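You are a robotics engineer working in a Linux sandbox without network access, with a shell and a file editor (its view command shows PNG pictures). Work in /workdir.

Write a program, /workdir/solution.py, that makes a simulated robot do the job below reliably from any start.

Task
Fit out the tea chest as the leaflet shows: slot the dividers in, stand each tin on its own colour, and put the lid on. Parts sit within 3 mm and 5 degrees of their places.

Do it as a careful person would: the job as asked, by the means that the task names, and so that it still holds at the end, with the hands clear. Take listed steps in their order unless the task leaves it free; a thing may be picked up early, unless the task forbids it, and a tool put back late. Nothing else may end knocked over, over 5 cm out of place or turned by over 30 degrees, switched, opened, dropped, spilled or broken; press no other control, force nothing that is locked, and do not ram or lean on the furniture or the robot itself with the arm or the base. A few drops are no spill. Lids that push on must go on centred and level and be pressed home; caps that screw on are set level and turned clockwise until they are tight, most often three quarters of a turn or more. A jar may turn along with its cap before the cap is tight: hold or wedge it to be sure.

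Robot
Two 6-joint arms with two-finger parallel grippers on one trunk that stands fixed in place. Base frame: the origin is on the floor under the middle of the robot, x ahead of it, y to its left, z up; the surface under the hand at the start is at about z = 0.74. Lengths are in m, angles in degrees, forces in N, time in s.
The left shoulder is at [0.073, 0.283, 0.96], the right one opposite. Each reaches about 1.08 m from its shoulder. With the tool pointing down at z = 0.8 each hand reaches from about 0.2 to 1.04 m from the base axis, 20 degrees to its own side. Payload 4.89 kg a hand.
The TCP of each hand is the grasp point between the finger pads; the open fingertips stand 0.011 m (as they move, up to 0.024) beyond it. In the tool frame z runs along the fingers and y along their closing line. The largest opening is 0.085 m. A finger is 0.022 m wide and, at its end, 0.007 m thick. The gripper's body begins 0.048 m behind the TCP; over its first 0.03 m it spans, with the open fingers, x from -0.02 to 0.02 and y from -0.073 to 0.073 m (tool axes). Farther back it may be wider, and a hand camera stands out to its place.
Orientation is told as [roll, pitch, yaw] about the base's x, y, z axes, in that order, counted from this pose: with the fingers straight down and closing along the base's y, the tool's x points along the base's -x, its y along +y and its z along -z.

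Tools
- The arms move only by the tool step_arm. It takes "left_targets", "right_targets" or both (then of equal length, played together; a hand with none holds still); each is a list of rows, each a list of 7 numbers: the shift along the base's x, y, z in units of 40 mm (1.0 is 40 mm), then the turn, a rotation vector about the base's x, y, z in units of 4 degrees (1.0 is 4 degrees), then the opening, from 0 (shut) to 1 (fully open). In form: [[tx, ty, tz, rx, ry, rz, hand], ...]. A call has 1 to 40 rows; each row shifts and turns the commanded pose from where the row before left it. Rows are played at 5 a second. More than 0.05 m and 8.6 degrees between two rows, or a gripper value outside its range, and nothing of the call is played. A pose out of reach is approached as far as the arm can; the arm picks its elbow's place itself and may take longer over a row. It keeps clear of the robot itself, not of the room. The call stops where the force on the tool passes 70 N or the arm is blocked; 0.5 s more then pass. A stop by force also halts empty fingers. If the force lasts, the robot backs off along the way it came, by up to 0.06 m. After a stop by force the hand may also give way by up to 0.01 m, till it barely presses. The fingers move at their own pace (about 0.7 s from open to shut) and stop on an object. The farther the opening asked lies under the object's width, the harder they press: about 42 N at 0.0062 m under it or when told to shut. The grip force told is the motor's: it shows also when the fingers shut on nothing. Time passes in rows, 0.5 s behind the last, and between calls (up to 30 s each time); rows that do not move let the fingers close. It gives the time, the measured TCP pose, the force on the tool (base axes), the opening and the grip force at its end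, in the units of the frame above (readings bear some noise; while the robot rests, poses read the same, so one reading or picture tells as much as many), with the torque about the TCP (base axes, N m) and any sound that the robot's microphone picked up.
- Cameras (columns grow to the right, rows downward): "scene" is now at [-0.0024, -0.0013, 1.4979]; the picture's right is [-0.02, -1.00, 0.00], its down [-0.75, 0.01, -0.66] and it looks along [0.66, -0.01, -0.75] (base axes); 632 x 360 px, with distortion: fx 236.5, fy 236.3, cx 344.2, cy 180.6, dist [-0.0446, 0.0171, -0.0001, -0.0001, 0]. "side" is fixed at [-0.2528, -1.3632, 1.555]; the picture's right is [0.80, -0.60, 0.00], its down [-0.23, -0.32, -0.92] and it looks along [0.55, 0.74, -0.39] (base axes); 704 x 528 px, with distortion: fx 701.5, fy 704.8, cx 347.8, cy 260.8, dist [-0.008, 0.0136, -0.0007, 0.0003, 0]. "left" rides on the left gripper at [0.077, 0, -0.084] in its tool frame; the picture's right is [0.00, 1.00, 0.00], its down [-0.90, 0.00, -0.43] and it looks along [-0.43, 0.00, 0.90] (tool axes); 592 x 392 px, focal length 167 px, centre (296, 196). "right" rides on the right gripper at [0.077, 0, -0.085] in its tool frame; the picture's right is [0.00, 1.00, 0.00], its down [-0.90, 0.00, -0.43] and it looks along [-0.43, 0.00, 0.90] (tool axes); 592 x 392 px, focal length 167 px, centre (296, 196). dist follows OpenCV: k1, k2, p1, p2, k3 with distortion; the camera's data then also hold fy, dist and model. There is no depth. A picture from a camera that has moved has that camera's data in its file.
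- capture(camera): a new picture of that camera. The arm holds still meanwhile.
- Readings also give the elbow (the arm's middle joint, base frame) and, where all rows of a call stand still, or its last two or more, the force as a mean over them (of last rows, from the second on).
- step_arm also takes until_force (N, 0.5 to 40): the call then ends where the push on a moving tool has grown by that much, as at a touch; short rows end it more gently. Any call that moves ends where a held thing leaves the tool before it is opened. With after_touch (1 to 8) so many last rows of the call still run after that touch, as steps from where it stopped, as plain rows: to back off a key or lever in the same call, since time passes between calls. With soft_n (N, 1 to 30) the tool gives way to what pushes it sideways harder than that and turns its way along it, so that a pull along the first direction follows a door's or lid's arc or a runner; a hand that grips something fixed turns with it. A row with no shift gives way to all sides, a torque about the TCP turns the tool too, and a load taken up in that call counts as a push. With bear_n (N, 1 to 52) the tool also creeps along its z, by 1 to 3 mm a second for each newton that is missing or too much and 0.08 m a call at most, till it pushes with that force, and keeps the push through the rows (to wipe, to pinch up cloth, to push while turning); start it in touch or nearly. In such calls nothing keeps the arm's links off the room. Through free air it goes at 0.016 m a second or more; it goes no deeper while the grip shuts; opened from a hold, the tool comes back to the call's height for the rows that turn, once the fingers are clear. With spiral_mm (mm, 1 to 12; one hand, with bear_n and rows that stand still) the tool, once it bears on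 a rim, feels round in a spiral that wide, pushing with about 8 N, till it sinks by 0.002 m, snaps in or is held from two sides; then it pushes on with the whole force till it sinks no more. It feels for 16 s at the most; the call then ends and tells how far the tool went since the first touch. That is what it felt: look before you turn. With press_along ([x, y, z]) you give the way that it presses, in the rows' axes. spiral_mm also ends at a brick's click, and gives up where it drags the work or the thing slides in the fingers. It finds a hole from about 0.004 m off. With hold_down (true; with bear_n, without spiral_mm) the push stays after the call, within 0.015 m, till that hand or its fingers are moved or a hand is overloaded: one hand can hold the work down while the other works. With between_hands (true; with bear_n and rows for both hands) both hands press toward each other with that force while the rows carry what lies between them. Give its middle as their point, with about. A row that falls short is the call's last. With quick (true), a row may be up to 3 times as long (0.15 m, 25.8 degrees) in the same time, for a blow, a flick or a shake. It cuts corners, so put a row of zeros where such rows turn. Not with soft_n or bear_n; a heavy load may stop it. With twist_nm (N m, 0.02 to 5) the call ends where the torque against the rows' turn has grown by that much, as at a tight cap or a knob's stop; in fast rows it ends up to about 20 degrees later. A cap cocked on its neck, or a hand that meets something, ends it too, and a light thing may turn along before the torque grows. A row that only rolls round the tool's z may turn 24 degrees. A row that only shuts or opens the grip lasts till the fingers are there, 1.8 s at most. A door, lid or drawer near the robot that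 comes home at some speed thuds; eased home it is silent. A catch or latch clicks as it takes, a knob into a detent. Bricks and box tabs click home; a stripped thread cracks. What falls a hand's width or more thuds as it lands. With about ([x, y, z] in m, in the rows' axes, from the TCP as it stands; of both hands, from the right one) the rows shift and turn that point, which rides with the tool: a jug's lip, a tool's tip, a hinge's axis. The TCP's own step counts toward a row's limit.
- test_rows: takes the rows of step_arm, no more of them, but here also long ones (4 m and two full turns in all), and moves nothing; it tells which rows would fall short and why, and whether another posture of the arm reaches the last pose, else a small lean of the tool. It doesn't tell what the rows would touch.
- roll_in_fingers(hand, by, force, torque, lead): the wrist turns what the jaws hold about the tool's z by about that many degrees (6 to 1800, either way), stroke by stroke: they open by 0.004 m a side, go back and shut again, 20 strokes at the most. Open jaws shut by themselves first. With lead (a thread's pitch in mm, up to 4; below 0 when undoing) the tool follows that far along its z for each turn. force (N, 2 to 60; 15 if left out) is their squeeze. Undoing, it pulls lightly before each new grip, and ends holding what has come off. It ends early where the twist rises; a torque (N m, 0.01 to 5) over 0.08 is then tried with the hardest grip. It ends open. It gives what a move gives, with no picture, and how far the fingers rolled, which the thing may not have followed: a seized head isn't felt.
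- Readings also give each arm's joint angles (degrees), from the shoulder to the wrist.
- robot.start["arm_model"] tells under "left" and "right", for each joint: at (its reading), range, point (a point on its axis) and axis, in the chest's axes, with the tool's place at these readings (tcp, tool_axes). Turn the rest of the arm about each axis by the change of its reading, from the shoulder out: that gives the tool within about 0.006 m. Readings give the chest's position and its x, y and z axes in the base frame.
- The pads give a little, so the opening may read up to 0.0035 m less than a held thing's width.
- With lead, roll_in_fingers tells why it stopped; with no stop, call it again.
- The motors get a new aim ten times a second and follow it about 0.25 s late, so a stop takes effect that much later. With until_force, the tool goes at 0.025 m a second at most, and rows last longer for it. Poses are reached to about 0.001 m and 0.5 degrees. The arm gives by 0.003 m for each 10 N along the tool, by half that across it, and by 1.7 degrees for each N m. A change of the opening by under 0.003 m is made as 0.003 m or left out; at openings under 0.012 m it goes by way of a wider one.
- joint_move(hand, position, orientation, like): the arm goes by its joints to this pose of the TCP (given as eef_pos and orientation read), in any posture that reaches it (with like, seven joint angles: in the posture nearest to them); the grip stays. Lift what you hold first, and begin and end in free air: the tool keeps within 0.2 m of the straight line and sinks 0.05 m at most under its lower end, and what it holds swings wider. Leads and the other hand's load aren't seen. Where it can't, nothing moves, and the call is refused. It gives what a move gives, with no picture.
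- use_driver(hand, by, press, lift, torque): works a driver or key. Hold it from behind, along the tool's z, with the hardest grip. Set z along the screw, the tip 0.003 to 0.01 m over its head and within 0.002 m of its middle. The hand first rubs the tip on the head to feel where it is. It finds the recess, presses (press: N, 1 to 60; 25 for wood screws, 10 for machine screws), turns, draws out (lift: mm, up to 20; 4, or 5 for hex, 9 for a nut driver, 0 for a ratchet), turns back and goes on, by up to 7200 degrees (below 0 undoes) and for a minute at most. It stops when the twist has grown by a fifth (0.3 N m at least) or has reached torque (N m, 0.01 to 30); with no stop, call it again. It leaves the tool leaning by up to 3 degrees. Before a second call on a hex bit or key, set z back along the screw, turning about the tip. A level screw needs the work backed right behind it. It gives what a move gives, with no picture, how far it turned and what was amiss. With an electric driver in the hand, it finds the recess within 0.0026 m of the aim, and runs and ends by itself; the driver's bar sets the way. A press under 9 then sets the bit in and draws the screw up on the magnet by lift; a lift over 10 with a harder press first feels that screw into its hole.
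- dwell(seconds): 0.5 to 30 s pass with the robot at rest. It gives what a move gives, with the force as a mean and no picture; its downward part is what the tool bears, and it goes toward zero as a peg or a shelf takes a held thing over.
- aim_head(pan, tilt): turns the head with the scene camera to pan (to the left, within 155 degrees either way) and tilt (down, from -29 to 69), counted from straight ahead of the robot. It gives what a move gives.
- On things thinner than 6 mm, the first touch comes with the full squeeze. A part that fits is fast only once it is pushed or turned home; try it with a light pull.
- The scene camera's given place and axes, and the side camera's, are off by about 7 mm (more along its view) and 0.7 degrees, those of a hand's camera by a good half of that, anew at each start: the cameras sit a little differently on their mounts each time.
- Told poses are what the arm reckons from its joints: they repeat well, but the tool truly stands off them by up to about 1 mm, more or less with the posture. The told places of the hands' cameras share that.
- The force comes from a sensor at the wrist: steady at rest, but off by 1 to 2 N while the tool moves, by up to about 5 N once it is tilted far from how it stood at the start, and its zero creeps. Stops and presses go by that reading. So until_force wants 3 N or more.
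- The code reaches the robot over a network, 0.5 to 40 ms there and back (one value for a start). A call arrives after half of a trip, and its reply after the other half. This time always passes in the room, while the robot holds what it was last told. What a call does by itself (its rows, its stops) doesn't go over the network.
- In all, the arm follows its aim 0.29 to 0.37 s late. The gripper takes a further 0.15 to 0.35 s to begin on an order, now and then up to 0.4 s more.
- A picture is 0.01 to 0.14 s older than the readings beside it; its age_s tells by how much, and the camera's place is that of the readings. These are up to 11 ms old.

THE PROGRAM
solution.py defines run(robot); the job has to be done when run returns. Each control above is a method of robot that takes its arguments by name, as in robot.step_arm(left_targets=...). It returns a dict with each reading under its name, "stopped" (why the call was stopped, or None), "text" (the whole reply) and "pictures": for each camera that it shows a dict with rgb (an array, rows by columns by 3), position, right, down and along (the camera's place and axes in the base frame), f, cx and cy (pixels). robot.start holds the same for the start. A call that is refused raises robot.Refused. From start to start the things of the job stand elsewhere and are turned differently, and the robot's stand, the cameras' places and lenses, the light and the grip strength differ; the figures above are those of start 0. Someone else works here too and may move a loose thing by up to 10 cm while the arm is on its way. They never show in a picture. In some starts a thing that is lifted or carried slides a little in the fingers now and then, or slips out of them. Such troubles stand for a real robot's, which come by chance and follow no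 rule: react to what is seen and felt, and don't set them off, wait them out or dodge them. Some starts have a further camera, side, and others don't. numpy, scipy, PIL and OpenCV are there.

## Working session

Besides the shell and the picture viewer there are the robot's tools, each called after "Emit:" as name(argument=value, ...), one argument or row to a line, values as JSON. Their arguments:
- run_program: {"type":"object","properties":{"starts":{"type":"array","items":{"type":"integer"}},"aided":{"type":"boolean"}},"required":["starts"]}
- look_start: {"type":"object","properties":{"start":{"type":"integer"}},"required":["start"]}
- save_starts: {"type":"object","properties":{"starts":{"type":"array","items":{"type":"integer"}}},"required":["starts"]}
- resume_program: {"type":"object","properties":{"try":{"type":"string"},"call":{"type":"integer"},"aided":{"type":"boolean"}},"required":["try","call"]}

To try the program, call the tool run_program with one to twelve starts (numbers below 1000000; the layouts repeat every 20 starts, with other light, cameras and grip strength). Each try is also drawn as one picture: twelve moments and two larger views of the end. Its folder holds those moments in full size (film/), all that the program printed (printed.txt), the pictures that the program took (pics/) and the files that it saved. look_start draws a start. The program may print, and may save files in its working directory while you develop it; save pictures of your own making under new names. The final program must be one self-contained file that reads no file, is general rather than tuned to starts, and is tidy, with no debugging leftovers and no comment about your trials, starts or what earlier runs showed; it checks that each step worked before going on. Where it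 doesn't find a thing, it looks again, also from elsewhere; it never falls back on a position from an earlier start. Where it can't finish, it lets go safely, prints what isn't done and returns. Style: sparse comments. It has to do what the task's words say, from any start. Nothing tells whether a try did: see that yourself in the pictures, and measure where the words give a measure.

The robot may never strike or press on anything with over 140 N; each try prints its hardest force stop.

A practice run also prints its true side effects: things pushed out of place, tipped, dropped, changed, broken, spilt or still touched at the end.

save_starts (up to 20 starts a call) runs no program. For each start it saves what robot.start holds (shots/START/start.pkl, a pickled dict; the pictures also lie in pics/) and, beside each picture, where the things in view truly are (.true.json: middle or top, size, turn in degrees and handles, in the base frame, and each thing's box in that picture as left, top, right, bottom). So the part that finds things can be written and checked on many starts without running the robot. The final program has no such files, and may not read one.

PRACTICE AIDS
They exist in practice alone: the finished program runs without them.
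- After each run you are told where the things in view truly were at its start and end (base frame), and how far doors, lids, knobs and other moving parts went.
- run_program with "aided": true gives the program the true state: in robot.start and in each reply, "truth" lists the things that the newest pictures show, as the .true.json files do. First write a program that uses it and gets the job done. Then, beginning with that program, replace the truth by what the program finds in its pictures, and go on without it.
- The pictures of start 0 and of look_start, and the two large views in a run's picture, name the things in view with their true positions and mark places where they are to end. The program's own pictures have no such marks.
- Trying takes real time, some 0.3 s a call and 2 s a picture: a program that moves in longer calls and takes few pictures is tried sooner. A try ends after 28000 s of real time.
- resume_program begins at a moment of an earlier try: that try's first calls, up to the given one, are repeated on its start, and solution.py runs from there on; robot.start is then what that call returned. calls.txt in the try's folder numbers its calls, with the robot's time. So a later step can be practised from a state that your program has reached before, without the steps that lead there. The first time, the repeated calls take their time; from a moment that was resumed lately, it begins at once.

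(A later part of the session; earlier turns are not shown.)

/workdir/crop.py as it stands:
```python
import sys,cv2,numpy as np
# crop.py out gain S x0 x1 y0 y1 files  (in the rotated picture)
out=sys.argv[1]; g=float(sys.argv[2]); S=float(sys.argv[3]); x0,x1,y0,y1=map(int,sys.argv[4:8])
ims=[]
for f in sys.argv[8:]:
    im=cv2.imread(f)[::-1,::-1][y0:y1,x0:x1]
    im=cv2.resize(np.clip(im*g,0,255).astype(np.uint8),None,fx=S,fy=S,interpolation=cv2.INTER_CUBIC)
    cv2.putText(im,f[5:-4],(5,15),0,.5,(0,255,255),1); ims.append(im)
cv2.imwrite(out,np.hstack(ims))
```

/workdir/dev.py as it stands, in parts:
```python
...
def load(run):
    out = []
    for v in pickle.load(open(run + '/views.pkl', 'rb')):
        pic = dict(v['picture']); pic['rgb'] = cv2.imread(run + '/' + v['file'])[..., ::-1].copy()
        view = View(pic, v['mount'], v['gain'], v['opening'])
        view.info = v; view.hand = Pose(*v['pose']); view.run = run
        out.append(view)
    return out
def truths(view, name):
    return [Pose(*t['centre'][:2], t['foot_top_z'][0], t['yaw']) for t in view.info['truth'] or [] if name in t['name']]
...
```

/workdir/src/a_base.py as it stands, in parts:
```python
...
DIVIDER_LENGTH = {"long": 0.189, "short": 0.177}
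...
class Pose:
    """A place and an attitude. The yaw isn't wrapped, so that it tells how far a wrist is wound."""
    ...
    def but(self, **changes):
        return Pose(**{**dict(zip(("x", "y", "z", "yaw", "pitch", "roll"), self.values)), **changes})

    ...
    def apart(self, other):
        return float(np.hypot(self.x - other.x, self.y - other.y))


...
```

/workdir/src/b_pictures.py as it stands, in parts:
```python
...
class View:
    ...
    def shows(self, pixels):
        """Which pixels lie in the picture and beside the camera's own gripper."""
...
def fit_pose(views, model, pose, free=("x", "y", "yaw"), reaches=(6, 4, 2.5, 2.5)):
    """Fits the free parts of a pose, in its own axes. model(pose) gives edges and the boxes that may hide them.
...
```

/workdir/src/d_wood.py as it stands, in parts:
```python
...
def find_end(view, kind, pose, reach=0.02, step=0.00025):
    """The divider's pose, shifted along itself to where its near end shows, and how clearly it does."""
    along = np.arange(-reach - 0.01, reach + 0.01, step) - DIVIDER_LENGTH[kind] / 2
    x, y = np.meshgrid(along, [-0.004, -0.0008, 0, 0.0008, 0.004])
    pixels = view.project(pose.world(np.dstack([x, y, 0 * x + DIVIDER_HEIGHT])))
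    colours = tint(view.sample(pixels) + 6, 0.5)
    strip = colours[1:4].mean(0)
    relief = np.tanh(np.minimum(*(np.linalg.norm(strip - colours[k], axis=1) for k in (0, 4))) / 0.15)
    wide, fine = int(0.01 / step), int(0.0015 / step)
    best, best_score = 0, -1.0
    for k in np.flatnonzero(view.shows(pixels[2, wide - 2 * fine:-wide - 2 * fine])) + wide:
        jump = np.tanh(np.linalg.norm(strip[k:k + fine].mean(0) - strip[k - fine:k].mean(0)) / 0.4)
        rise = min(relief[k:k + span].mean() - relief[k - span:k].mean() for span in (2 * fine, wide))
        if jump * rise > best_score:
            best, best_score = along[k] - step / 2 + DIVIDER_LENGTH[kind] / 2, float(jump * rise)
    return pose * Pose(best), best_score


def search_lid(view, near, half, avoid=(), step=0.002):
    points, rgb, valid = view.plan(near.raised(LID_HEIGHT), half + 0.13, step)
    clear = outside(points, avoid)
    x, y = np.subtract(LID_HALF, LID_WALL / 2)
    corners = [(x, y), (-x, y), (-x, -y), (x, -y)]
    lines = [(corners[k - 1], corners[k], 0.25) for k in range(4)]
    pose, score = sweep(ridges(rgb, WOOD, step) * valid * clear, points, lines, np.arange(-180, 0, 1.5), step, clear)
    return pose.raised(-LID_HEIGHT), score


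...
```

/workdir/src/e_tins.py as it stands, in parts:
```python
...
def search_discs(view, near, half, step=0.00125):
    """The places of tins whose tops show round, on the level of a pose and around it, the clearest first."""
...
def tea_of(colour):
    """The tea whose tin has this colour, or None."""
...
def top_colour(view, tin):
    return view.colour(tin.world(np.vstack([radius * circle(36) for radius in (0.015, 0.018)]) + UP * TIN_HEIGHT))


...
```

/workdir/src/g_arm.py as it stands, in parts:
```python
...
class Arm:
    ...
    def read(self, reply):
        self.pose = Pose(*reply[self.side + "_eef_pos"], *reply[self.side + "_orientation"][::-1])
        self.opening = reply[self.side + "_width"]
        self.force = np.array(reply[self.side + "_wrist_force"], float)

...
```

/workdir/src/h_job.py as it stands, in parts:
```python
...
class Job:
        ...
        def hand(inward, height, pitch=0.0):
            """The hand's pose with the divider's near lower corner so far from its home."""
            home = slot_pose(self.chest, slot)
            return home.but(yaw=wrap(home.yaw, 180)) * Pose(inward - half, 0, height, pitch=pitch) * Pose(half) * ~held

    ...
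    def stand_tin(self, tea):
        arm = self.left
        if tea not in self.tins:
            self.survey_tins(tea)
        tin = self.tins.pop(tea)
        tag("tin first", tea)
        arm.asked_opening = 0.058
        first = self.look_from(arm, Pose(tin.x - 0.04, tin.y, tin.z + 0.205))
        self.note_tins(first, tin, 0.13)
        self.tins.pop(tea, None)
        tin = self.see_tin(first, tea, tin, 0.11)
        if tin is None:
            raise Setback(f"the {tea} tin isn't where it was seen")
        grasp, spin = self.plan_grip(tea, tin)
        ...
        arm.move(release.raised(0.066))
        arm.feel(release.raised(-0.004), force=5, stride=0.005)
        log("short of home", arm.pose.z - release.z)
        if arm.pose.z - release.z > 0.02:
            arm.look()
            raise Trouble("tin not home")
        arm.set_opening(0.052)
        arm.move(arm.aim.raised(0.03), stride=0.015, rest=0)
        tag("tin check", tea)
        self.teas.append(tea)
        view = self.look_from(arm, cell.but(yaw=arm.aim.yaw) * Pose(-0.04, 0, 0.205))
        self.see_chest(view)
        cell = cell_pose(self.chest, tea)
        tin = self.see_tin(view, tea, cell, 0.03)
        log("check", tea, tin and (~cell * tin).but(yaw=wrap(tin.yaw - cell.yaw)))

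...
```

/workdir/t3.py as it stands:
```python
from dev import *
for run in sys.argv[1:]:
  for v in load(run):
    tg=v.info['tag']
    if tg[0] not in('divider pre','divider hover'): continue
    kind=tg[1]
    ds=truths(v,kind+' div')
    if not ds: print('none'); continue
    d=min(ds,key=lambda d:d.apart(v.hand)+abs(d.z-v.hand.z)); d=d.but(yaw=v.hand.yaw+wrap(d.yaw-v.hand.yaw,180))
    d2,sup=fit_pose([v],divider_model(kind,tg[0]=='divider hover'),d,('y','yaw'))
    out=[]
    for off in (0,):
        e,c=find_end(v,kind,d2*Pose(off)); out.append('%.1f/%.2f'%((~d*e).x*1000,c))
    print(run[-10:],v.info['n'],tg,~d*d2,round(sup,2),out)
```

```bash
cd /workdir && grep -v "^  File\|^    [a-z_~J]" runs/012_start4/log.txt | tail -28 | cut -c1-200; grep -v "^  File\|^    [a-z_~J]" runs/012_start2/log.txt | grep "^\[" | tail -22 | cut -c1-200
```

```text
[48 96s] search divider <535.0 -177.0 743.8 | 7.5 0.0 0.0> 0.7818
   49 r 9r [0.5348, -0.1759, 0.8191] [0.1, 0.0, 8.0] w 0.0135 0.0 F [0.7, -0.2, -0.4] [0.03, 0.09, 0.0] ERR -0.1 0.3 0.3 0.1 0.0 0.1
[50 101s] divider <537.7 -175.5 743.8 | 8.0 0.0 0.0> 0.9077 0.1632
[50 101s] lid beside <566.0 -378.8 743.8 | -82.0 0.0 0.0> 0.9583
[50 101s] gap -0.1003
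   51 r 3r [0.5377, -0.1751, 0.8139] [0.1, 0.0, 8.0] w 0.0135 0.1 F [0.5, -0.2, 0.0] [0.02, 0.06, 0.0] ERR 0.0 0.4 0.1 0.0 0.0 0.1
   52 r 10r [0.5374, -0.1748, 0.7797] [0.1, 0.0, 8.0] w 0.0135 0.0 F [0.4, -0.1, -0.1] [0.01, 0.07, 0.0] ERR -0.3 0.7 -0.1 0.0 0.0 0.1
   53 r 3r [0.5374, -0.1749, 0.7796] [0.1, 0.0, 7.9] w 0.0039 38.9 F [0.6, -0.5, -0.6] [-0.02, 0.08, -0.04] ERR -0.3 0.6 -0.2 -0.1 0.0 0.1
        HELD ('long divider', <0.6 -0.2 -19.6 | 0.1 0.0 -0.1>, 'tilt', 0)
   54 r 3r [0.5373, -0.1749, 0.7999] [0.1, 0.0, 8.0] w 0.0039 38.9 F [0.2, 0.5, -1.7] [-0.08, 0.03, -0.01] ERR -0.4 0.6 0.1 0.0 0.0 0.1
      TRUTH long divider ([0.538, -0.175, 0.78], 8.0, 0)
        HELD ('long divider', <0.7 -0.2 -19.9 | 0.0 0.0 -0.1>, 'tilt', 0)
   55 r 16r [0.5687, -0.0203, 0.8608] [0.1, -0.1, 87.0] w 0.0039 38.6 F [0.2, -0.3, -0.8] [0.04, 0.01, 0.0] ERR -0.0 -0.3 0.2 -0.3 -0.1 0.1
      TRUTH long divider ([0.569, -0.02, 0.841], 87.0, 0)
        HELD ('long divider', <0.3 -0.3 -19.8 | -0.0 0.1 -0.1>, 'tilt', 0)
[56 112s] chest <540.7 -0.7 739.8 | 87.3 0.0 0.0> 0.9292
[56 112s] in hand <-6.9 -0.0 -35.8 | 0.0 0.0 -0.0> <0.2 0.0 -35.8 | 0.0 0.0 0.0> 0.1717 [ 0.0002 -0.0008 -0.0164 -0.183  13.8845 -0.0082]
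   57 r 6r [0.5698, 0.0042, 0.8283] [0.1, -3.0, 87.4] w 0.0039 39.4 F [0.1, -0.6, -0.2] [0.08, 0.0, -0.01] ERR -0.2 -0.1 -0.2 0.1 -0.0 0.1
      TRUTH long divider ([0.57, 0.005, 0.809], 87.0, 3)
        HELD ('long divider', <-0.2 -0.2 -19.3 | -0.4 3.0 -0.1>, 'tilt', 3)
   58 r 39r [0.5699, 0.0047, 0.8004] [-0.4, -0.5, 87.4] w 0.0039 38.8 F [0.6, -0.2, 1.8] [0.15, 0.08, -0.01] stopped in row 30 (right hand): TOUCH ERR -0.1 -0.1 -0.0 0.1 -0.5 -0.4
      TRUTH long divider ([0.571, 0.004, 0.782], 87.0, 11)
        HELD ('long divider', <-0.8 -1.0 -18.4 | -0.4 0.5 0.4>, 'tilt', 11)
[58 121s] short of home 0.0167
Traceback (most recent call last):
<run_path>.Trouble: divider not home

[203 378s] tin mint <618.1 217.9 742.9 | -90.0 0.0 0.0> 0.7222 0.9121
[203 378s] grip <618.1 217.9 803.9 | 35.0 0.0 0.0> -97.833 24.4582
[205 381s] tin mint <618.4 217.6 742.9 | -89.0 0.0 0.0> 0.7361 0.8993
[205 381s] tin joint <617.8 217.4 743.7 | -90.0 0.0 0.0> 0.7361
[214 396s] chest <641.6 2.9 739.9 | 172.2 0.0 0.0> 0.8488
[214 396s] in hand <1.5 0.1 -0.0 | 0.0 0.0 -0.0>
[216 402s] short of home -0.0005
[220 406s] chest <641.9 3.0 739.9 | 172.2 0.0 0.0> 0.8013
[220 406s] tin mint <702.9 -6.5 747.9 | 173.0 0.0 0.0> 0.8472 0.9287
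[220 406s] check mint <0.2 1.1 0.0 | 0.8 0.0 0.0>
[223 411s] tin oolong <680.5 281.6 742.9 | 156.0 0.0 0.0> 1.0 0.8839
[223 411s] grip <680.5 281.6 803.9 | 15.0 0.0 0.0> 16.1668 11.5417
[225 414s] SETBACK the oolong tin has been moved
[230 420s] tin oolong <680.6 281.4 742.9 | 157.0 0.0 0.0> 1.0 0.8858
[230 420s] grip <680.6 281.4 803.9 | 15.0 0.0 0.0> 15.1668 11.2917
[232 422s] SETBACK the oolong tin has been moved
[239 430s] tin oolong <680.5 281.4 742.9 | 156.0 0.0 0.0> 1.0 0.8902
[239 430s] grip <680.5 281.4 803.9 | 15.0 0.0 0.0> 16.1668 11.5417
[241 432s] SETBACK the oolong tin has been moved
[246 438s] tin oolong <680.7 281.3 742.9 | 156.0 0.0 0.0> 1.0 0.8869
[246 438s] grip <680.7 281.3 803.9 | 15.0 0.0 0.0> 16.1668 11.5417
[248 440s] SETBACK the oolong tin has been moved
```

```bash
cd /workdir && grep -n -A22 "^   186 " runs/012_start1/log.txt | cut -c1-190; grep -A25 "^   104 " runs/012_start1/log.txt | grep "^\[" | cut -c1-120;  grep "^\[" runs/012_start7/log.txt | sed -n '/^\[6[0-9] /,/^\[13[0-9] /p' | cut -c1-120; python3 crop.py v/a.png 1.5 2.4 190 400 60 392 runs/012_start4/w056_r.png runs/012_start2/w225_l.png runs/012_start1/w260_l.png runs/012_start7/w072_r.png
```

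```text
295:   186 l 7r [0.6277, 0.2779, 0.804] [-0.1, -0.1, 19.8] w 0.0581 0.0 F [0.2, -0.1, 0.7] [0.02, 0.03, 0.01] ERR 0.9 0.0 0.0 -0.2 -0.1 -0.1
296-   187 l 3r [0.6277, 0.278, 0.8042] [-0.1, -0.1, 19.8] w 0.0433 23.8 F [-0.1, -0.3, 0.7] [0.06, -0.01, 0.01] ERR 0.9 0.1 0.2 -0.2 -0.1 -0.1
297-        HELD ('rooibos tin', <-1.1 -0.6 -32.2 | -123.8 0.0 -0.1>, 'tilt', 0)
298-   188 l 13r [0.6305, 0.2724, 0.8857] [0.0, 0.0, 20.6] w 0.0104 1.4 F [-0.1, -0.1, -0.1] [0.01, -0.01, -0.01] stopped in row 5 (left hand): the held thing left the tool; the commanded po
299-      TRUTH rooibos tin ([0.624, 0.282, 0.772], -104.0, 0)
300-        HELD None
301-[188 339s] SETBACK the left arm was stopped: stopped in row 5 (left hand): the held thing left the tool; the commanded pose is now the measured one
302-   189 l 3r [0.6305, 0.2723, 0.8856] [0.0, 0.0, 20.6] w 0.0 19.0 F [-0.3, 0.0, 0.4] [0.01, -0.04, -0.01] ERR 0.0 -0.1 -0.1 0.0 0.0 0.0
303-        HELD None
304-   190 l 8r [0.6566, 0.3445, 1.0162] [0.2, 0.0, 0.2] w 0.0847 0.2 F [0.0, -0.1, 0.2] [0.02, 0.01, -0.01] ERR -0.4 -0.4 0.1 0.2 0.0 0.2
305-   192 l 8r [0.6604, 0.2823, 0.8644] [0.3, -0.1, 0.2] w 0.0581 0.1 F [-0.4, -0.3, 0.2] [0.06, -0.05, 0.01] ERR -0.3 -0.1 0.3 0.2 -0.1 0.3
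306-[193 345s] tin rooibos <623.9 283.3 743.1 | -104.0 0.0 0.0> 1.0 0.9207
307-[193 345s] grip <623.9 283.3 804.1 | 20.0 0.0 0.0> 13.816 13.454
308-   194 l 6r [0.6239, 0.2832, 0.8368] [-0.1, -0.1, 19.9] w 0.0581 0.1 F [0.0, 0.0, 0.6] [0.01, 0.0, 0.01] ERR -0.0 -0.1 0.7 -0.1 -0.1 -0.1
309-   195 l 3r [0.6239, 0.2832, 0.8357] [-0.1, -0.1, 19.9] w 0.0581 0.0 F [0.4, 0.0, 0.1] [0.01, 0.06, 0.01] ERR -0.0 -0.1 -0.4 -0.1 -0.1 -0.1
310-[196 349s] tin rooibos <623.6 282.9 743.1 | -104.0 0.0 0.0> 0.9583 0.9319
311-[196 349s] tin joint <623.7 283.1 743.1 | -104.0 0.0 0.0> 0.9167
312-   197 l 2r [0.6232, 0.283, 0.8302] [-0.1, -0.1, 19.9] w 0.0581 0.0 F [0.1, -0.7, 0.2] [0.11, 0.03, 0.01] ERR -0.5 -0.1 0.1 -0.1 -0.1 -0.1
313-   198 l 7r [0.6231, 0.2828, 0.8041] [-0.1, -0.1, 19.9] w 0.0581 0.0 F [-0.1, 0.1, 0.9] [0.01, -0.01, 0.01] ERR -0.6 -0.3 0.0 -0.1 -0.1 -0.1
314-   199 l 3r [0.6233, 0.2828, 0.8043] [-0.1, -0.1, 19.9] w 0.0433 24.0 F [0.2, 0.2, 1.5] [0.0, 0.03, 0.01] ERR -0.4 -0.3 0.2 -0.1 -0.1 -0.1
315-        HELD ('rooibos tin', <0.3 -0.9 -32.3 | -123.9 0.0 -0.1>, 'tilt', 0)
316-   200 l 13r [0.7081, 0.1469, 0.8865] [0.2, 0.0, 33.8] w 0.0433 23.5 F [-0.5, 0.5, 0.1] [-0.06, -0.04, 0.0] ERR -1.1 0.4 0.2 0.1 0.1 0.3
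317-      TRUTH rooibos tin ([0.708, 0.146, 0.854], -90.0, 0)
[109 206s] divider <677.3 -183.0 744.1 | -10.5 0.0 0.0> 1.0 0.5359
[109 206s] lid beside <655.4 -300.7 744.1 | -100.3 0.0 0.0> 0.6049
[109 206s] gap -0.0147
[117 216s] divider <676.9 -182.7 744.1 | -10.4 0.0 0.0> 1.0 0.5162
[117 216s] lid beside <655.4 -300.4 744.1 | -100.3 0.0 0.0> 0.6375
[117 216s] gap -0.0146
[121 221s] SETBACK there is no room beside the short divider
[124 225s] lid <654.8 -305.6 744.1 | -100.4 0.0 0.0> 0.748 0.8737
[60 120s] chest <684.8 90.9 739.2 | -89.3 0.0 0.0> 0.9388
[60 120s] in hand <0.8 0.0 -35.7 | 0.0 0.0 -0.0> <-0.1 0.0 -35.7 | 0.0 0.0 0.0> 0.2254 [ 0.0004  0.0041 -0.0273  0.4756 
[62 130s] short of home -0.0001
[67 138s] chest <684.8 90.9 739.2 | -89.2 0.0 0.0> 0.9198
[67 138s] check ('long', 0, 0.029, 0) <0.0 -0.4 0.0 | 0.4 0.0 0.0> 0.7857
[67 138s] check ('long', 0, -0.029, 0) <-0.0 -0.2 0.0 | -0.1 0.0 0.0> 0.8182
[69 141s] lid <709.2 -277.5 743.2 | -91.6 0.0 0.0> 0.6712 0.6685
[69 141s] search divider <713.5 -127.6 743.2 | -1.5 0.0 0.0> 0.9279
[72 147s] divider <712.4 -127.7 743.2 | -1.6 0.0 0.0> 0.5714 0.489
[72 147s] SETBACK the short divider isn't where it was seen
[75 151s] lid <709.3 -277.8 743.2 | -91.7 0.0 0.0> 0.6655 0.6685
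[75 151s] search divider <713.5 -127.6 743.2 | -1.5 0.0 0.0> 0.9216
[77 156s] divider <712.1 -127.6 743.2 | -1.5 0.0 0.0> 0.7344 0.4996
[77 156s] lid beside <707.8 -277.0 743.2 | -91.7 0.0 0.0> 0.7407
[77 156s] gap -0.0445
[84 167s] chest <685.0 90.9 739.2 | -89.4 0.0 0.0> 0.7609
[84 167s] in hand <0.7 -0.0 -35.7 | 0.0 0.0 0.0> <0.3 0.0 -35.7 | 0.0 0.0 0.0> 0.2372 [ -0.007   -0.0014   0.0507  -1.42
[86 178s] short of home -0.0004
[91 185s] chest <684.7 91.0 739.2 | -89.2 0.0 0.0> 0.9022
[91 185s] check ('long', 0, 0.029, 0) <0.0 0.4 0.0 | 0.8 0.0 0.0> 0.7857
[91 185s] check ('long', 0, -0.029, 0) <-0.0 0.1 0.0 | 0.1 0.0 0.0> 0.8727
[91 185s] check ('short', 0.031, 0, 90) <-0.0 -0.3 0.0 | -0.8 0.0 0.0> 0.6154
[93 188s] lid <709.4 -277.8 743.2 | -91.6 0.0 0.0> 0.6527 0.6573
[93 188s] search divider <712.0 -156.0 743.2 | -1.5 0.0 0.0> 0.7648
[95 194s] divider <711.9 -155.9 743.2 | -1.3 0.0 0.0> 0.7973 0.424
[95 194s] lid beside <708.3 -277.0 743.2 | -91.7 0.0 0.0> 0.697
[95 194s] gap -0.0161
[101 201s] divider <711.5 -156.0 743.2 | -1.5 0.0 0.0> 0.9318 0.4589
[101 201s] lid beside <708.1 -276.1 743.2 | -91.7 0.0 0.0> 0.5657
[101 201s] gap -0.0151
[107 208s] divider <711.6 -155.8 743.2 | -1.7 0.0 0.0> 0.8101 0.4499
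[107 208s] lid beside <708.2 -276.2 743.2 | -91.7 0.0 0.0> 0.5773
[107 208s] gap -0.0155
[114 216s] divider <711.5 -155.9 743.2 | -1.4 0.0 0.0> 1.0 0.4421
[114 216s] lid beside <708.1 -276.2 743.2 | -91.7 0.0 0.0> 0.5773
[114 216s] gap -0.0153
[120 223s] divider <711.6 -155.8 743.2 | -1.5 0.0 0.0> 0.9062 0.4211
[120 223s] lid beside <708.1 -276.3 743.2 | -91.7 0.0 0.0> 0.5773
[120 223s] gap -0.0155
[124 229s] SETBACK there is no room beside the short divider
[127 232s] lid <709.5 -282.6 743.2 | -91.7 0.0 0.0> 0.6678 0.661
[127 232s] search divider <713.5 -156.0 743.2 | -1.5 0.0 0.0> 0.7371
[129 238s] divider <711.6 -155.8 743.2 | -1.3 0.0 0.0> 0.8451 0.4337
[129 238s] lid beside <707.9 -281.3 743.2 | -91.7 0.0 0.0> 0.701
[129 238s] gap -0.0205
[138 252s] chest <684.5 90.7 739.2 | -89.3 0.0 0.0> 0.7941
```

View /workdir/v/a.png

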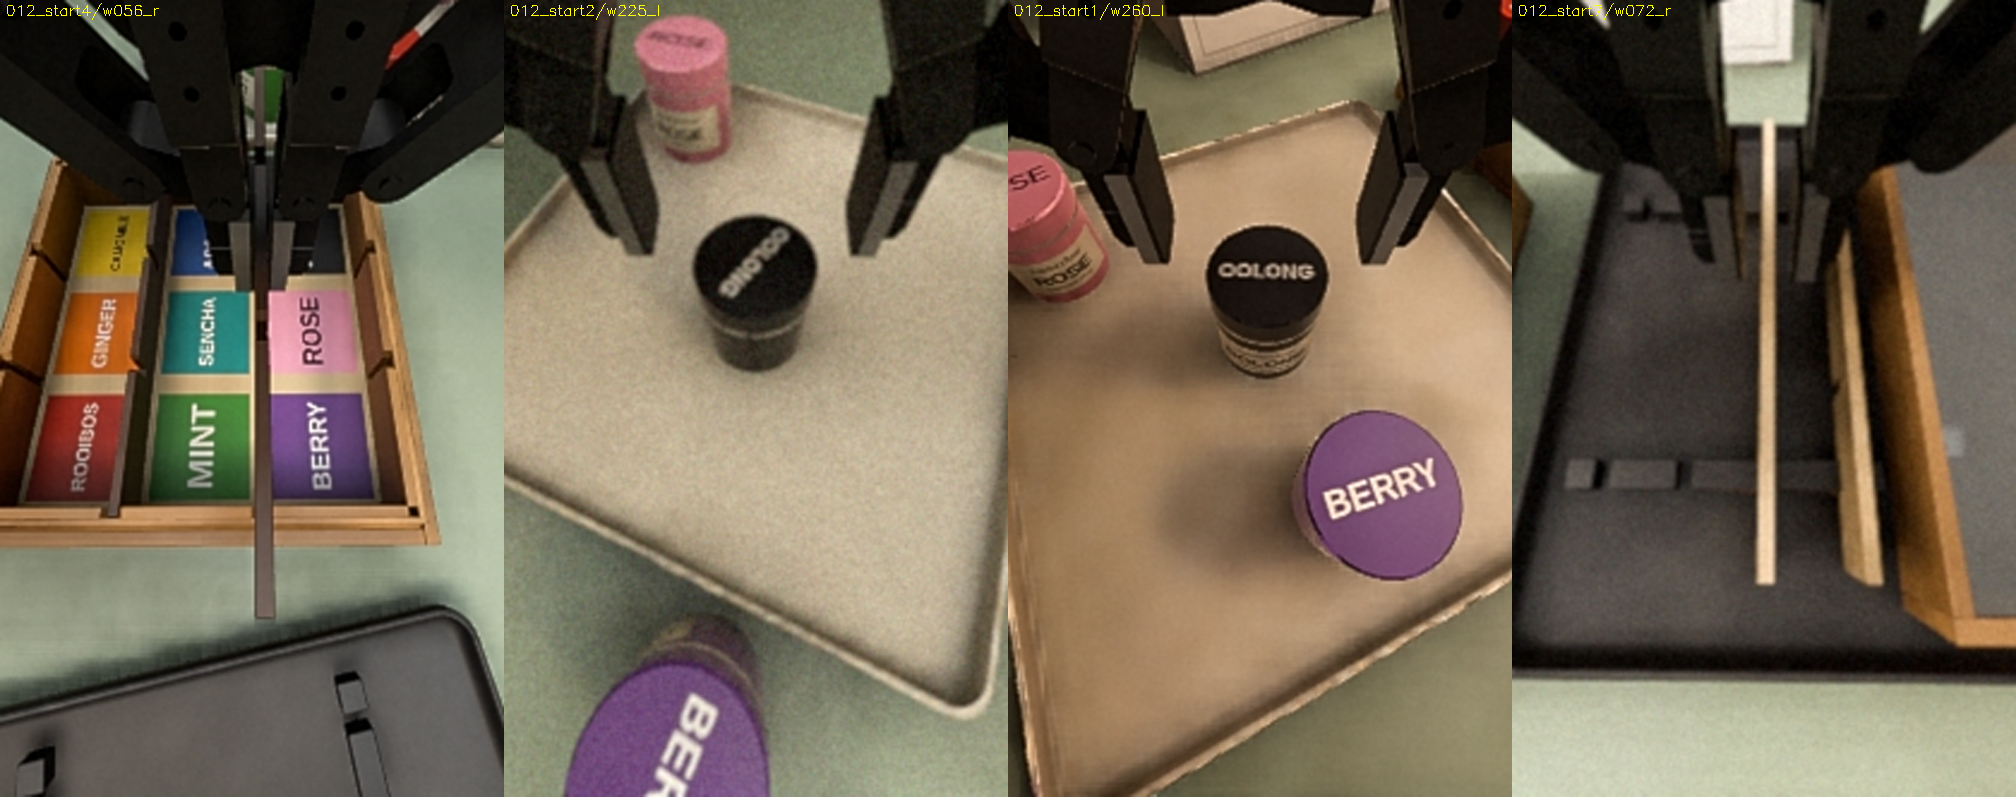

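```bash
cd /workdir && python3 - <<'E'
p='src/d_wood.py'; s=open(p).read()
old=s[s.index("    best, best_score = 0, -1.0\n    for k in np.flatnonzero(view.shows(pixels[2"):s.index("def search_lid")]
new='''    jumps = np.zeros(len(along))
    for k in range(fine, len(along) - fine):
        jumps[k] = np.tanh(np.linalg.norm(strip[k:k + fine].mean(0) - strip[k - fine:k].mean(0)) / 0.4)
    best, best_score = 0, -1.0
    for k in np.flatnonzero(view.shows(pixels[2, wide - 2 * fine:-wide - 2 * fine])) + wide:
        rise = relief[k:k + wide].mean() - relief[k - 2 * fine:k].mean()
        score = max(jumps[k] - jumps[k + 2 * fine:k + 2 * wide].max(), 0) * rise
        if score > best_score:
            best, best_score = along[k] - step / 2 + DIVIDER_LENGTH[kind] / 2, float(score)
    return pose * Pose(best), best_score


'''
open(p,'w').write(s.replace(old,new))
E
python3 t3.py runs/009_start5 runs/010_start[0-5] runs/012* | sed "s/divider //; s/['(),]//g; s/<.*>//; s/[][]//g; s/\// /2" | awk '{if($6>0.9||$6<-0.9||$7<0.12) print; n++; s+=$6*$6} END{print n}'
cat > t5.py <<'E'
from dev import *
R=[]
for run in sys.argv[1:]:
  vs=load(run); first=None; rows=[]
  for v in vs:
    tg=v.info['tag']
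    if tg[0] not in('tin first','tin pre','tin check'): continue
    ts=truths(v,tg[1]+' tin')
    if not ts: continue
    t=ts[0].but(yaw=v.hand.yaw)
    p,s=fit_pose([v],tin_model,t,('x','y'),(3,2,2))
    e=(~t*p).place*1000
    ds=search_discs(v,t,0.03); d=[q for q in ds if q.apart(t)<.003]
    col=top_colour(v,t); 
    if not d or tea_of(col)!=tg[1]: print('MISS',run[-6:],v.info['n'],tg,len(d),col,tea_of(col))
    rows.append((['tin first','tin pre','tin check'].index(tg[0]),e[0],e[1],s))
  rows=np.array(rows)
  print(run[-6:],*['%s mean %s sd %s sup %.2f |'%(k,rows[rows[:,0]==k,1:3].mean(0).round(1),rows[rows[:,0]==k,1:3].std(0).round(1),rows[rows[:,0]==k,3].min()) for k in range(3)])
E
python3 t5.py runs/012_start[125-9]
```

```text
009_start5 29 pre long  0.84 -0.1/0.28
009_start5 31 pre long  0.88 -0.4/0.17
009_start5 38 hover long  1.0 -0.1/0.13
009_start5 48 pre long  0.81 0.6/0.27
009_start5 55 hover long  1.0 -2.4/0.14
009_start5 65 pre short  1.0 0.1/0.42
009_start5 71 pre short  0.98 -0.1/0.50
009_start5 78 pre short  1.0 -0.4/0.44
009_start5 85 pre short  1.0 -0.1/0.43
009_start5 92 pre short  1.0 -0.1/0.45
009_start5 99 hover short  0.86 -0.1/0.37
009_start5 109 pre short  1.0 -0.4/0.43
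009_start5 116 hover short  0.96 0.6/0.28
010_start0 29 pre long  0.84 -0.6/0.21
010_start0 35 hover long  0.93 -0.6/0.57
010_start0 47 pre long  0.82 0.1/0.15
010_start0 53 hover long  0.93 -1.1/0.60
010_start0 63 pre short  1.0 -0.9/0.50
010_start0 69 hover short  0.71 0.4/0.39
010_start0 79 pre short  1.0 -1.1/0.47
010_start0 85 pre short  1.0 -1.1/0.47
010_start0 92 hover short  0.86 0.1/0.42
010_start1 29 pre long  0.95 -0.4/0.27
010_start1 35 hover long  0.83 -0.1/0.50
010_start1 45 pre long  0.94 -0.6/0.25
010_start1 51 hover long  0.9 -0.4/0.20
010_start1 54 hover long  0.83 -2.6/0.17
010_start2 29 pre long  0.97 -0.1/0.26
010_start2 35 hover long  0.93 0.6/0.48
010_start2 45 pre long  0.97 0.1/0.11
010_start2 51 hover long  0.93 0.9/0.42
010_start2 54 hover long  0.59 -1.6/0.28
010_start3 29 pre long  0.95 0.9/0.13
010_start3 35 hover long  0.9 -0.4/0.31
010_start3 45 pre long  0.97 0.4/0.11
010_start3 51 hover long  0.7 -0.1/0.21
010_start3 61 pre short  1.0 -0.9/0.46
010_start3 67 hover short  0.86 -0.6/0.27
010_start3 77 pre short  1.0 -0.4/0.37
010_start3 83 pre short  1.0 -0.1/0.38
010_start3 90 hover short  0.61 0.1/0.28
010_start4 29 pre long  0.95 -0.6/0.18
010_start4 35 hover long  0.93 -0.1/0.32
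010_start4 45 pre long  0.88 -0.4/0.17
010_start4 51 hover long  0.9 -0.1/0.15
010_start4 54 hover long  0.85 -5.4/0.03
010_start5 29 pre long  0.83 -0.1/0.30
010_start5 35 hover long  0.93 0.1/0.31
010_start5 45 pre long  0.73 0.6/0.15
010_start5 51 hover long  0.97 0.1/0.46
010_start5 61 pre short  1.0 -0.1/0.37
010_start5 67 pre short  1.0 0.1/0.46
010_start5 73 pre short  1.0 -0.1/0.45
010_start5 80 hover short  0.82 0.1/0.39
010_start5 90 pre short  1.0 -0.1/0.41
010_start5 96 hover short  0.96 -0.4/0.23
010_start5 99 hover short  0.68 0.4/0.25
012_start1 33 pre long  0.93 -0.6/0.30
012_start1 39 hover long  0.93 0.1/0.51
012_start1 53 pre long  0.95 -0.4/0.24
012_start1 59 hover long  0.9 -0.4/0.08
012_start1 71 pre short  1.0 -0.9/0.50
012_start1 79 hover short  0.96 -0.1/0.14
012_start1 90 pre short  1.0 -0.9/0.50
012_start1 96 pre short  1.0 -0.9/0.51
012_start1 103 pre short  1.0 -0.9/0.51
012_start1 109 pre short  1.0 -0.9/0.51
012_start1 117 pre short  1.0 -1.1/0.48
012_start1 126 pre short  1.0 -0.9/0.49
012_start1 134 hover short  1.0 -0.6/0.22
012_start2 38 pre long  0.97 0.1/0.20
012_start2 44 hover long  0.93 0.4/0.48
012_start2 56 pre long  0.98 0.4/0.16
012_start2 63 hover long  0.97 0.9/0.46
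012_start2 77 pre short  1.0 -0.1/0.46
012_start2 83 hover short  0.86 -0.1/0.31
012_start2 95 pre short  1.0 -0.1/0.45
012_start2 101 pre short  1.0 -0.1/0.49
012_start2 110 hover short  0.75 -0.1/0.33
012_start4 31 pre long  0.92 -0.6/0.19
012_start4 37 hover long  0.93 0.1/0.31
012_start4 50 pre long  0.91 -0.4/0.15
012_start4 56 hover long  0.93 -0.1/0.16
012_start4 59 hover long  0.68 -7.1/0.06
012_start5 33 pre long  0.73 -0.4/0.19
012_start5 39 hover long  0.97 -0.4/0.41
012_start5 52 pre long  0.77 0.1/0.29
012_start5 59 hover long  0.97 0.4/0.45
012_start5 71 pre short  1.0 -0.1/0.48
012_start5 77 pre short  1.0 -0.1/0.50
012_start5 85 hover short  0.96 -0.1/0.32
012_start5 97 pre short  1.0 -0.4/0.49
012_start5 105 hover short  1.0 -0.4/0.30
012_start6 33 pre long  0.87 -0.1/0.15
012_start6 40 hover long  0.97 0.6/0.40
012_start6 53 pre long  0.82 -0.4/0.18
012_start6 60 hover long  0.9 0.6/0.44
012_start6 72 pre short  1.0 -0.6/0.47
012_start6 78 hover short  0.68 -0.4/0.23
012_start6 91 pre short  1.0 -1.1/0.43
012_start6 98 pre short  1.0 -0.9/0.47
012_start6 105 hover short  0.82 -0.1/0.25
012_start7 34 pre long  0.95 -0.4/0.29
012_start7 40 hover long  0.73 -1.6/0.38
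012_start7 54 pre long  0.95 -0.6/0.20
012_start7 60 hover long  0.77 0.1/0.20
012_start7 72 pre short  0.86 -1.6/0.47
012_start7 77 pre short  0.63 -1.9/0.48
012_start7 84 hover short  0.82 -1.1/0.23
012_start7 95 pre short  0.83 -1.1/0.39
012_start7 101 pre short  1.0 -1.4/0.44
012_start7 107 pre short  0.83 -1.4/0.43
012_start7 114 pre short  0.97 -1.4/0.44
012_start7 120 pre short  0.93 -1.4/0.40
012_start7 129 pre short  0.88 -1.4/0.42
012_start7 138 hover short  0.93 -0.9/0.29
012_start8 36 pre long  0.98 0.4/0.26
012_start8 42 hover long  0.87 -0.1/0.39
012_start8 55 pre long  0.97 0.1/0.22
012_start8 61 hover long  0.9 -1.6/0.23
012_start8 73 pre short  1.0 -0.4/0.55
012_start8 79 hover short  0.93 0.1/0.30
012_start8 94 pre short  1.0 -0.1/0.46
012_start8 100 pre short  1.0 -0.4/0.51
012_start8 106 pre short  1.0 -0.1/0.48
012_start8 115 hover short  0.96 -0.4/0.37
012_start9 32 pre long  0.72 -0.1/0.22
012_start9 38 hover long  0.97 0.4/0.29
012_start9 52 pre long  0.73 0.1/0.20
012_start9 58 hover long  0.97 0.1/0.39
012_start9 73 pre short  1.0 0.4/0.47
012_start9 79 hover short  0.75 0.4/0.21
012_start9 92 pre short  1.0 0.4/0.47
012_start9 100 pre short  1.0 0.1/0.43
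012_start9 107 hover short  0.93 0.4/0.29
135
MISS start1 150 ('tin pre', 'camomile') 0 [109.4237  75.581    0.7005] camomile
MISS start1 260 ('tin pre', 'oolong') 1 [17.7377 13.7481 10.3299] ginger
MISS start1 267 ('tin pre', 'oolong') 0 [18.8208 14.5493 11.1489] ginger
start1 0 mean [-0.5  1.7] sd [0.4 0.3] sup 0.83 | 1 mean [-1.4  1.5] sd [0.7 0.3] sup 0.72 | 2 mean [0.  1.9] sd [0.9 0.7] sup 0.82 |
MISS start2 126 ('tin pre', 'camomile') 0 [120.3593  84.9163   2.1202] camomile
MISS start2 205 ('tin pre', 'mint') 0 [37.1942 67.5463 20.0709] mint
MISS start2 232 ('tin pre', 'oolong') 1 [15.0344 11.1599  8.1885] ginger
MISS start2 241 ('tin pre', 'oolong') 1 [14.777  11.4537  8.8689] ginger
MISS start2 248 ('tin pre', 'oolong') 1 [14.4716 10.8595  8.7116] ginger
start2 0 mean [-1.4  0.4] sd [0.3 0.2] sup 0.88 | 1 mean [-1.5  0.5] sd [0.5 0.3] sup 0.76 | 2 mean [-0.7 -0.8] sd [0.6 0.4] sup 0.71 |
MISS start5 187 ('tin check', 'assam') 0 [ 36.9933  63.2026 103.9582] assam
start5 0 mean [ 0.9 -1.7] sd [0.4 0.2] sup 0.76 | 1 mean [ 0.6 -1.2] sd [0.7 0.6] sup 0.64 | 2 mean [ 0.8 -2. ] sd [1.2 0.6] sup 0.75 |
start6 0 mean [ 0.6 -0.1] sd [0.3 0.2] sup 0.81 | 1 mean [0.  0.4] sd [0.2 0.7] sup 0.76 | 2 mean [0.6 0.4] sd [0.4 0.5] sup 0.69 |
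start7 0 mean [ 0.8 -0. ] sd [0.4 0.2] sup 0.83 | 1 mean [ 0.1 -0.2] sd [0.4 0.7] sup 0.78 | 2 mean [0.7 0.2] sd [0.4 0.9] sup 0.81 |
MISS start8 232 ('tin pre', 'oolong') 1 [12.6169  9.4952  7.3767] ginger
start8 0 mean [-0.6 -1.4] sd [0.3 0.5] sup 0.81 | 1 mean [-1.4 -0.9] sd [0.6 0.3] sup 0.74 | 2 mean [-0.1 -0.8] sd [0.7 0.2] sup 0.74 |
MISS start9 220 ('tin pre', 'oolong') 1 [24.7999 19.883  14.9416] ginger
start9 0 mean [-1.5 -0.2] sd [0.4 0.2] sup 0.85 | 1 mean [-1.5  0.3] sd [0.6 0.4] sup 0.79 | 2 mean [-1.   0.3] sd [0.5 0.5] sup 0.64 |
```

```bash
cd /workdir && awk '/tin assam/{c=1} c' runs/012_start5/log.txt | head -34 | cut -c1-190
```

```text
[171 318s] tin assam <658.1 385.4 743.6 | -64.0 0.0 0.0> 0.9583 0.9376
[171 318s] grip <658.1 385.4 806.4 | 55.0 -12.0 0.0> -12.4469 60.3883
   172 l 11r [0.6583, 0.3857, 0.8377] [-0.1, -12.2, 55.1] w 0.058 0.0 F [0.3, 0.8, 0.7] [-0.12, 0.07, 0.01] ERR 0.2 0.3 -0.7 0.1 -0.2 -0.1
[173 322s] tin assam <658.2 385.6 743.6 | -63.0 0.0 0.0> 0.9444 0.9129
[173 322s] tin joint <657.9 385.1 744.2 | -64.0 0.0 0.0> 0.9583
   174 l 2r [0.6583, 0.3858, 0.8326] [-0.1, -12.2, 55.1] w 0.058 0.0 F [0.1, 0.5, 0.7] [-0.08, 0.02, 0.01] ERR 0.4 0.7 -0.4 0.1 -0.2 -0.1
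   175 l 7r [0.6587, 0.3856, 0.807] [-0.1, -12.2, 55.1] w 0.058 0.1 F [0.0, 0.4, 0.9] [-0.06, 0.0, 0.03] ERR 0.8 0.5 0.0 0.1 -0.2 -0.1
   176 l 3r [0.6586, 0.3853, 0.807] [0.1, -12.3, 55.1] w 0.0436 26.4 F [-0.2, 0.6, 3.3] [-0.07, -0.01, 0.03] ERR 0.7 0.2 0.0 0.1 -0.3 0.1
        HELD ('assam tin', <-7.2 0.8 -34.2 | -119.5 -6.2 -10.6>, 'tilt', 0)
   177 l 23r [0.64, -0.033, 0.8879] [-0.1, -12.4, 42.7] w 0.0436 26.6 F [-0.1, 1.1, 0.1] [-0.12, 0.02, -0.01] ERR 1.6 0.4 -0.5 0.0 -0.1 -0.2
      TRUTH assam tin ([0.64, -0.033, 0.853], -77.0, 0)
        HELD ('assam tin', <-7.5 0.1 -34.1 | -119.1 -6.0 -10.9>, 'tilt', 0)
   178 l 3r [0.6386, -0.0331, 0.8876] [0.1, -12.6, 42.6] w 0.0436 26.8 F [0.0, 0.9, 0.3] [-0.12, 0.04, -0.01] ERR 0.2 0.3 -0.8 -0.1 -0.3 0.0
        HELD ('assam tin', <-6.8 0.5 -35.0 | -119.0 -6.3 -10.9>, 'tilt', 0)
   179 l 3r [0.6387, -0.0331, 0.8876] [0.1, -12.6, 42.6] w 0.0436 26.9 F [0.2, 0.8, 0.2] [-0.1, 0.06, 0.0] ERR 0.3 0.3 -0.8 -0.1 -0.3 0.0
        HELD ('assam tin', <-6.8 0.5 -35.0 | -119.0 -6.3 -10.9>, 'tilt', 0)
[180 335s] chest <622.8 26.5 740.6 | -76.4 0.0 0.0> 0.913
[180 335s] in hand <-1.2 -1.3 -0.0 | 0.0 0.0 0.0>
   181 l 3r [0.638, -0.0328, 0.8774] [0.1, -12.6, 42.6] w 0.0436 26.6 F [-0.2, 0.6, 0.2] [-0.09, 0.0, -0.01] ERR 0.1 0.6 0.0 -0.1 -0.3 0.0
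      TRUTH assam tin ([0.638, -0.032, 0.842], -77.0, 0)
        HELD ('assam tin', <-7.2 0.5 -34.7 | -119.0 -6.3 -10.9>, 'tilt', 0)
   182 l 15r [0.6384, -0.0328, 0.8113] [0.1, -12.6, 42.6] w 0.0436 26.7 F [0.4, 0.9, 1.5] [-0.09, 0.05, 0.04] stopped in row 15 (left hand): TOUCH ERR 0.5 0.6 0.0 -0.1 -0.3 0.0
      TRUTH assam tin ([0.638, -0.032, 0.776], -77.0, 0)
        HELD ('assam tin', <-7.5 0.8 -34.5 | -119.0 -6.3 -10.9>, 'tilt', 0)
[182 340s] short of home -0.0001
   183 l 3r [0.6384, -0.0328, 0.8113] [0.1, -12.6, 42.6] w 0.0524 0.1 F [0.0, 0.7, 1.1] [-0.08, 0.02, 0.03] ERR 0.5 0.6 0.0 -0.1 -0.3 0.0
   184 l 3r [0.6386, -0.0329, 0.8411] [0.1, -12.6, 42.6] w 0.0524 0.1 F [0.0, 0.6, 0.8] [-0.05, 0.04, 0.0] ERR 0.7 0.5 -0.2 -0.1 -0.3 0.0
   185 l 5r [0.6646, -0.0076, 0.8701] [-0.2, 0.0, 42.6] w 0.0524 0.1 F [-0.1, -0.2, 0.1] [0.02, 0.01, -0.01] ERR -0.0 1.0 0.5 -0.1 0.0 -0.2
   186 l 3r [0.6645, -0.0089, 0.8691] [-0.2, -0.1, 42.6] w 0.0524 0.1 F [-0.1, -0.2, 0.1] [0.02, 0.02, 0.0] ERR -0.1 -0.3 -0.5 -0.1 -0.1 -0.2
[187 346s] chest <623.0 26.5 740.6 | -76.5 0.0 0.0> 0.9148
[187 346s] tin assam <640.1 -33.9 748.6 | -77.0 0.0 0.0> 0.9306 0.9426
[187 346s] check assam <0.7 2.5 0.0 | -0.5 0.0 0.0>
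   188 l 11r [0.7739, 0.2286, 0.8642] [-0.2, -0.1, 0.2] w 0.0584 0.0 F [-0.1, -0.4, 0.3] [0.05, -0.02, -0.01] ERR 0.7 -0.6 -0.4 0.2 -0.1 -0.2
[189 349s] tin sencha <735.5 229.2 743.6 | -115.0 0.0 0.0> 1.0 0.9705
```

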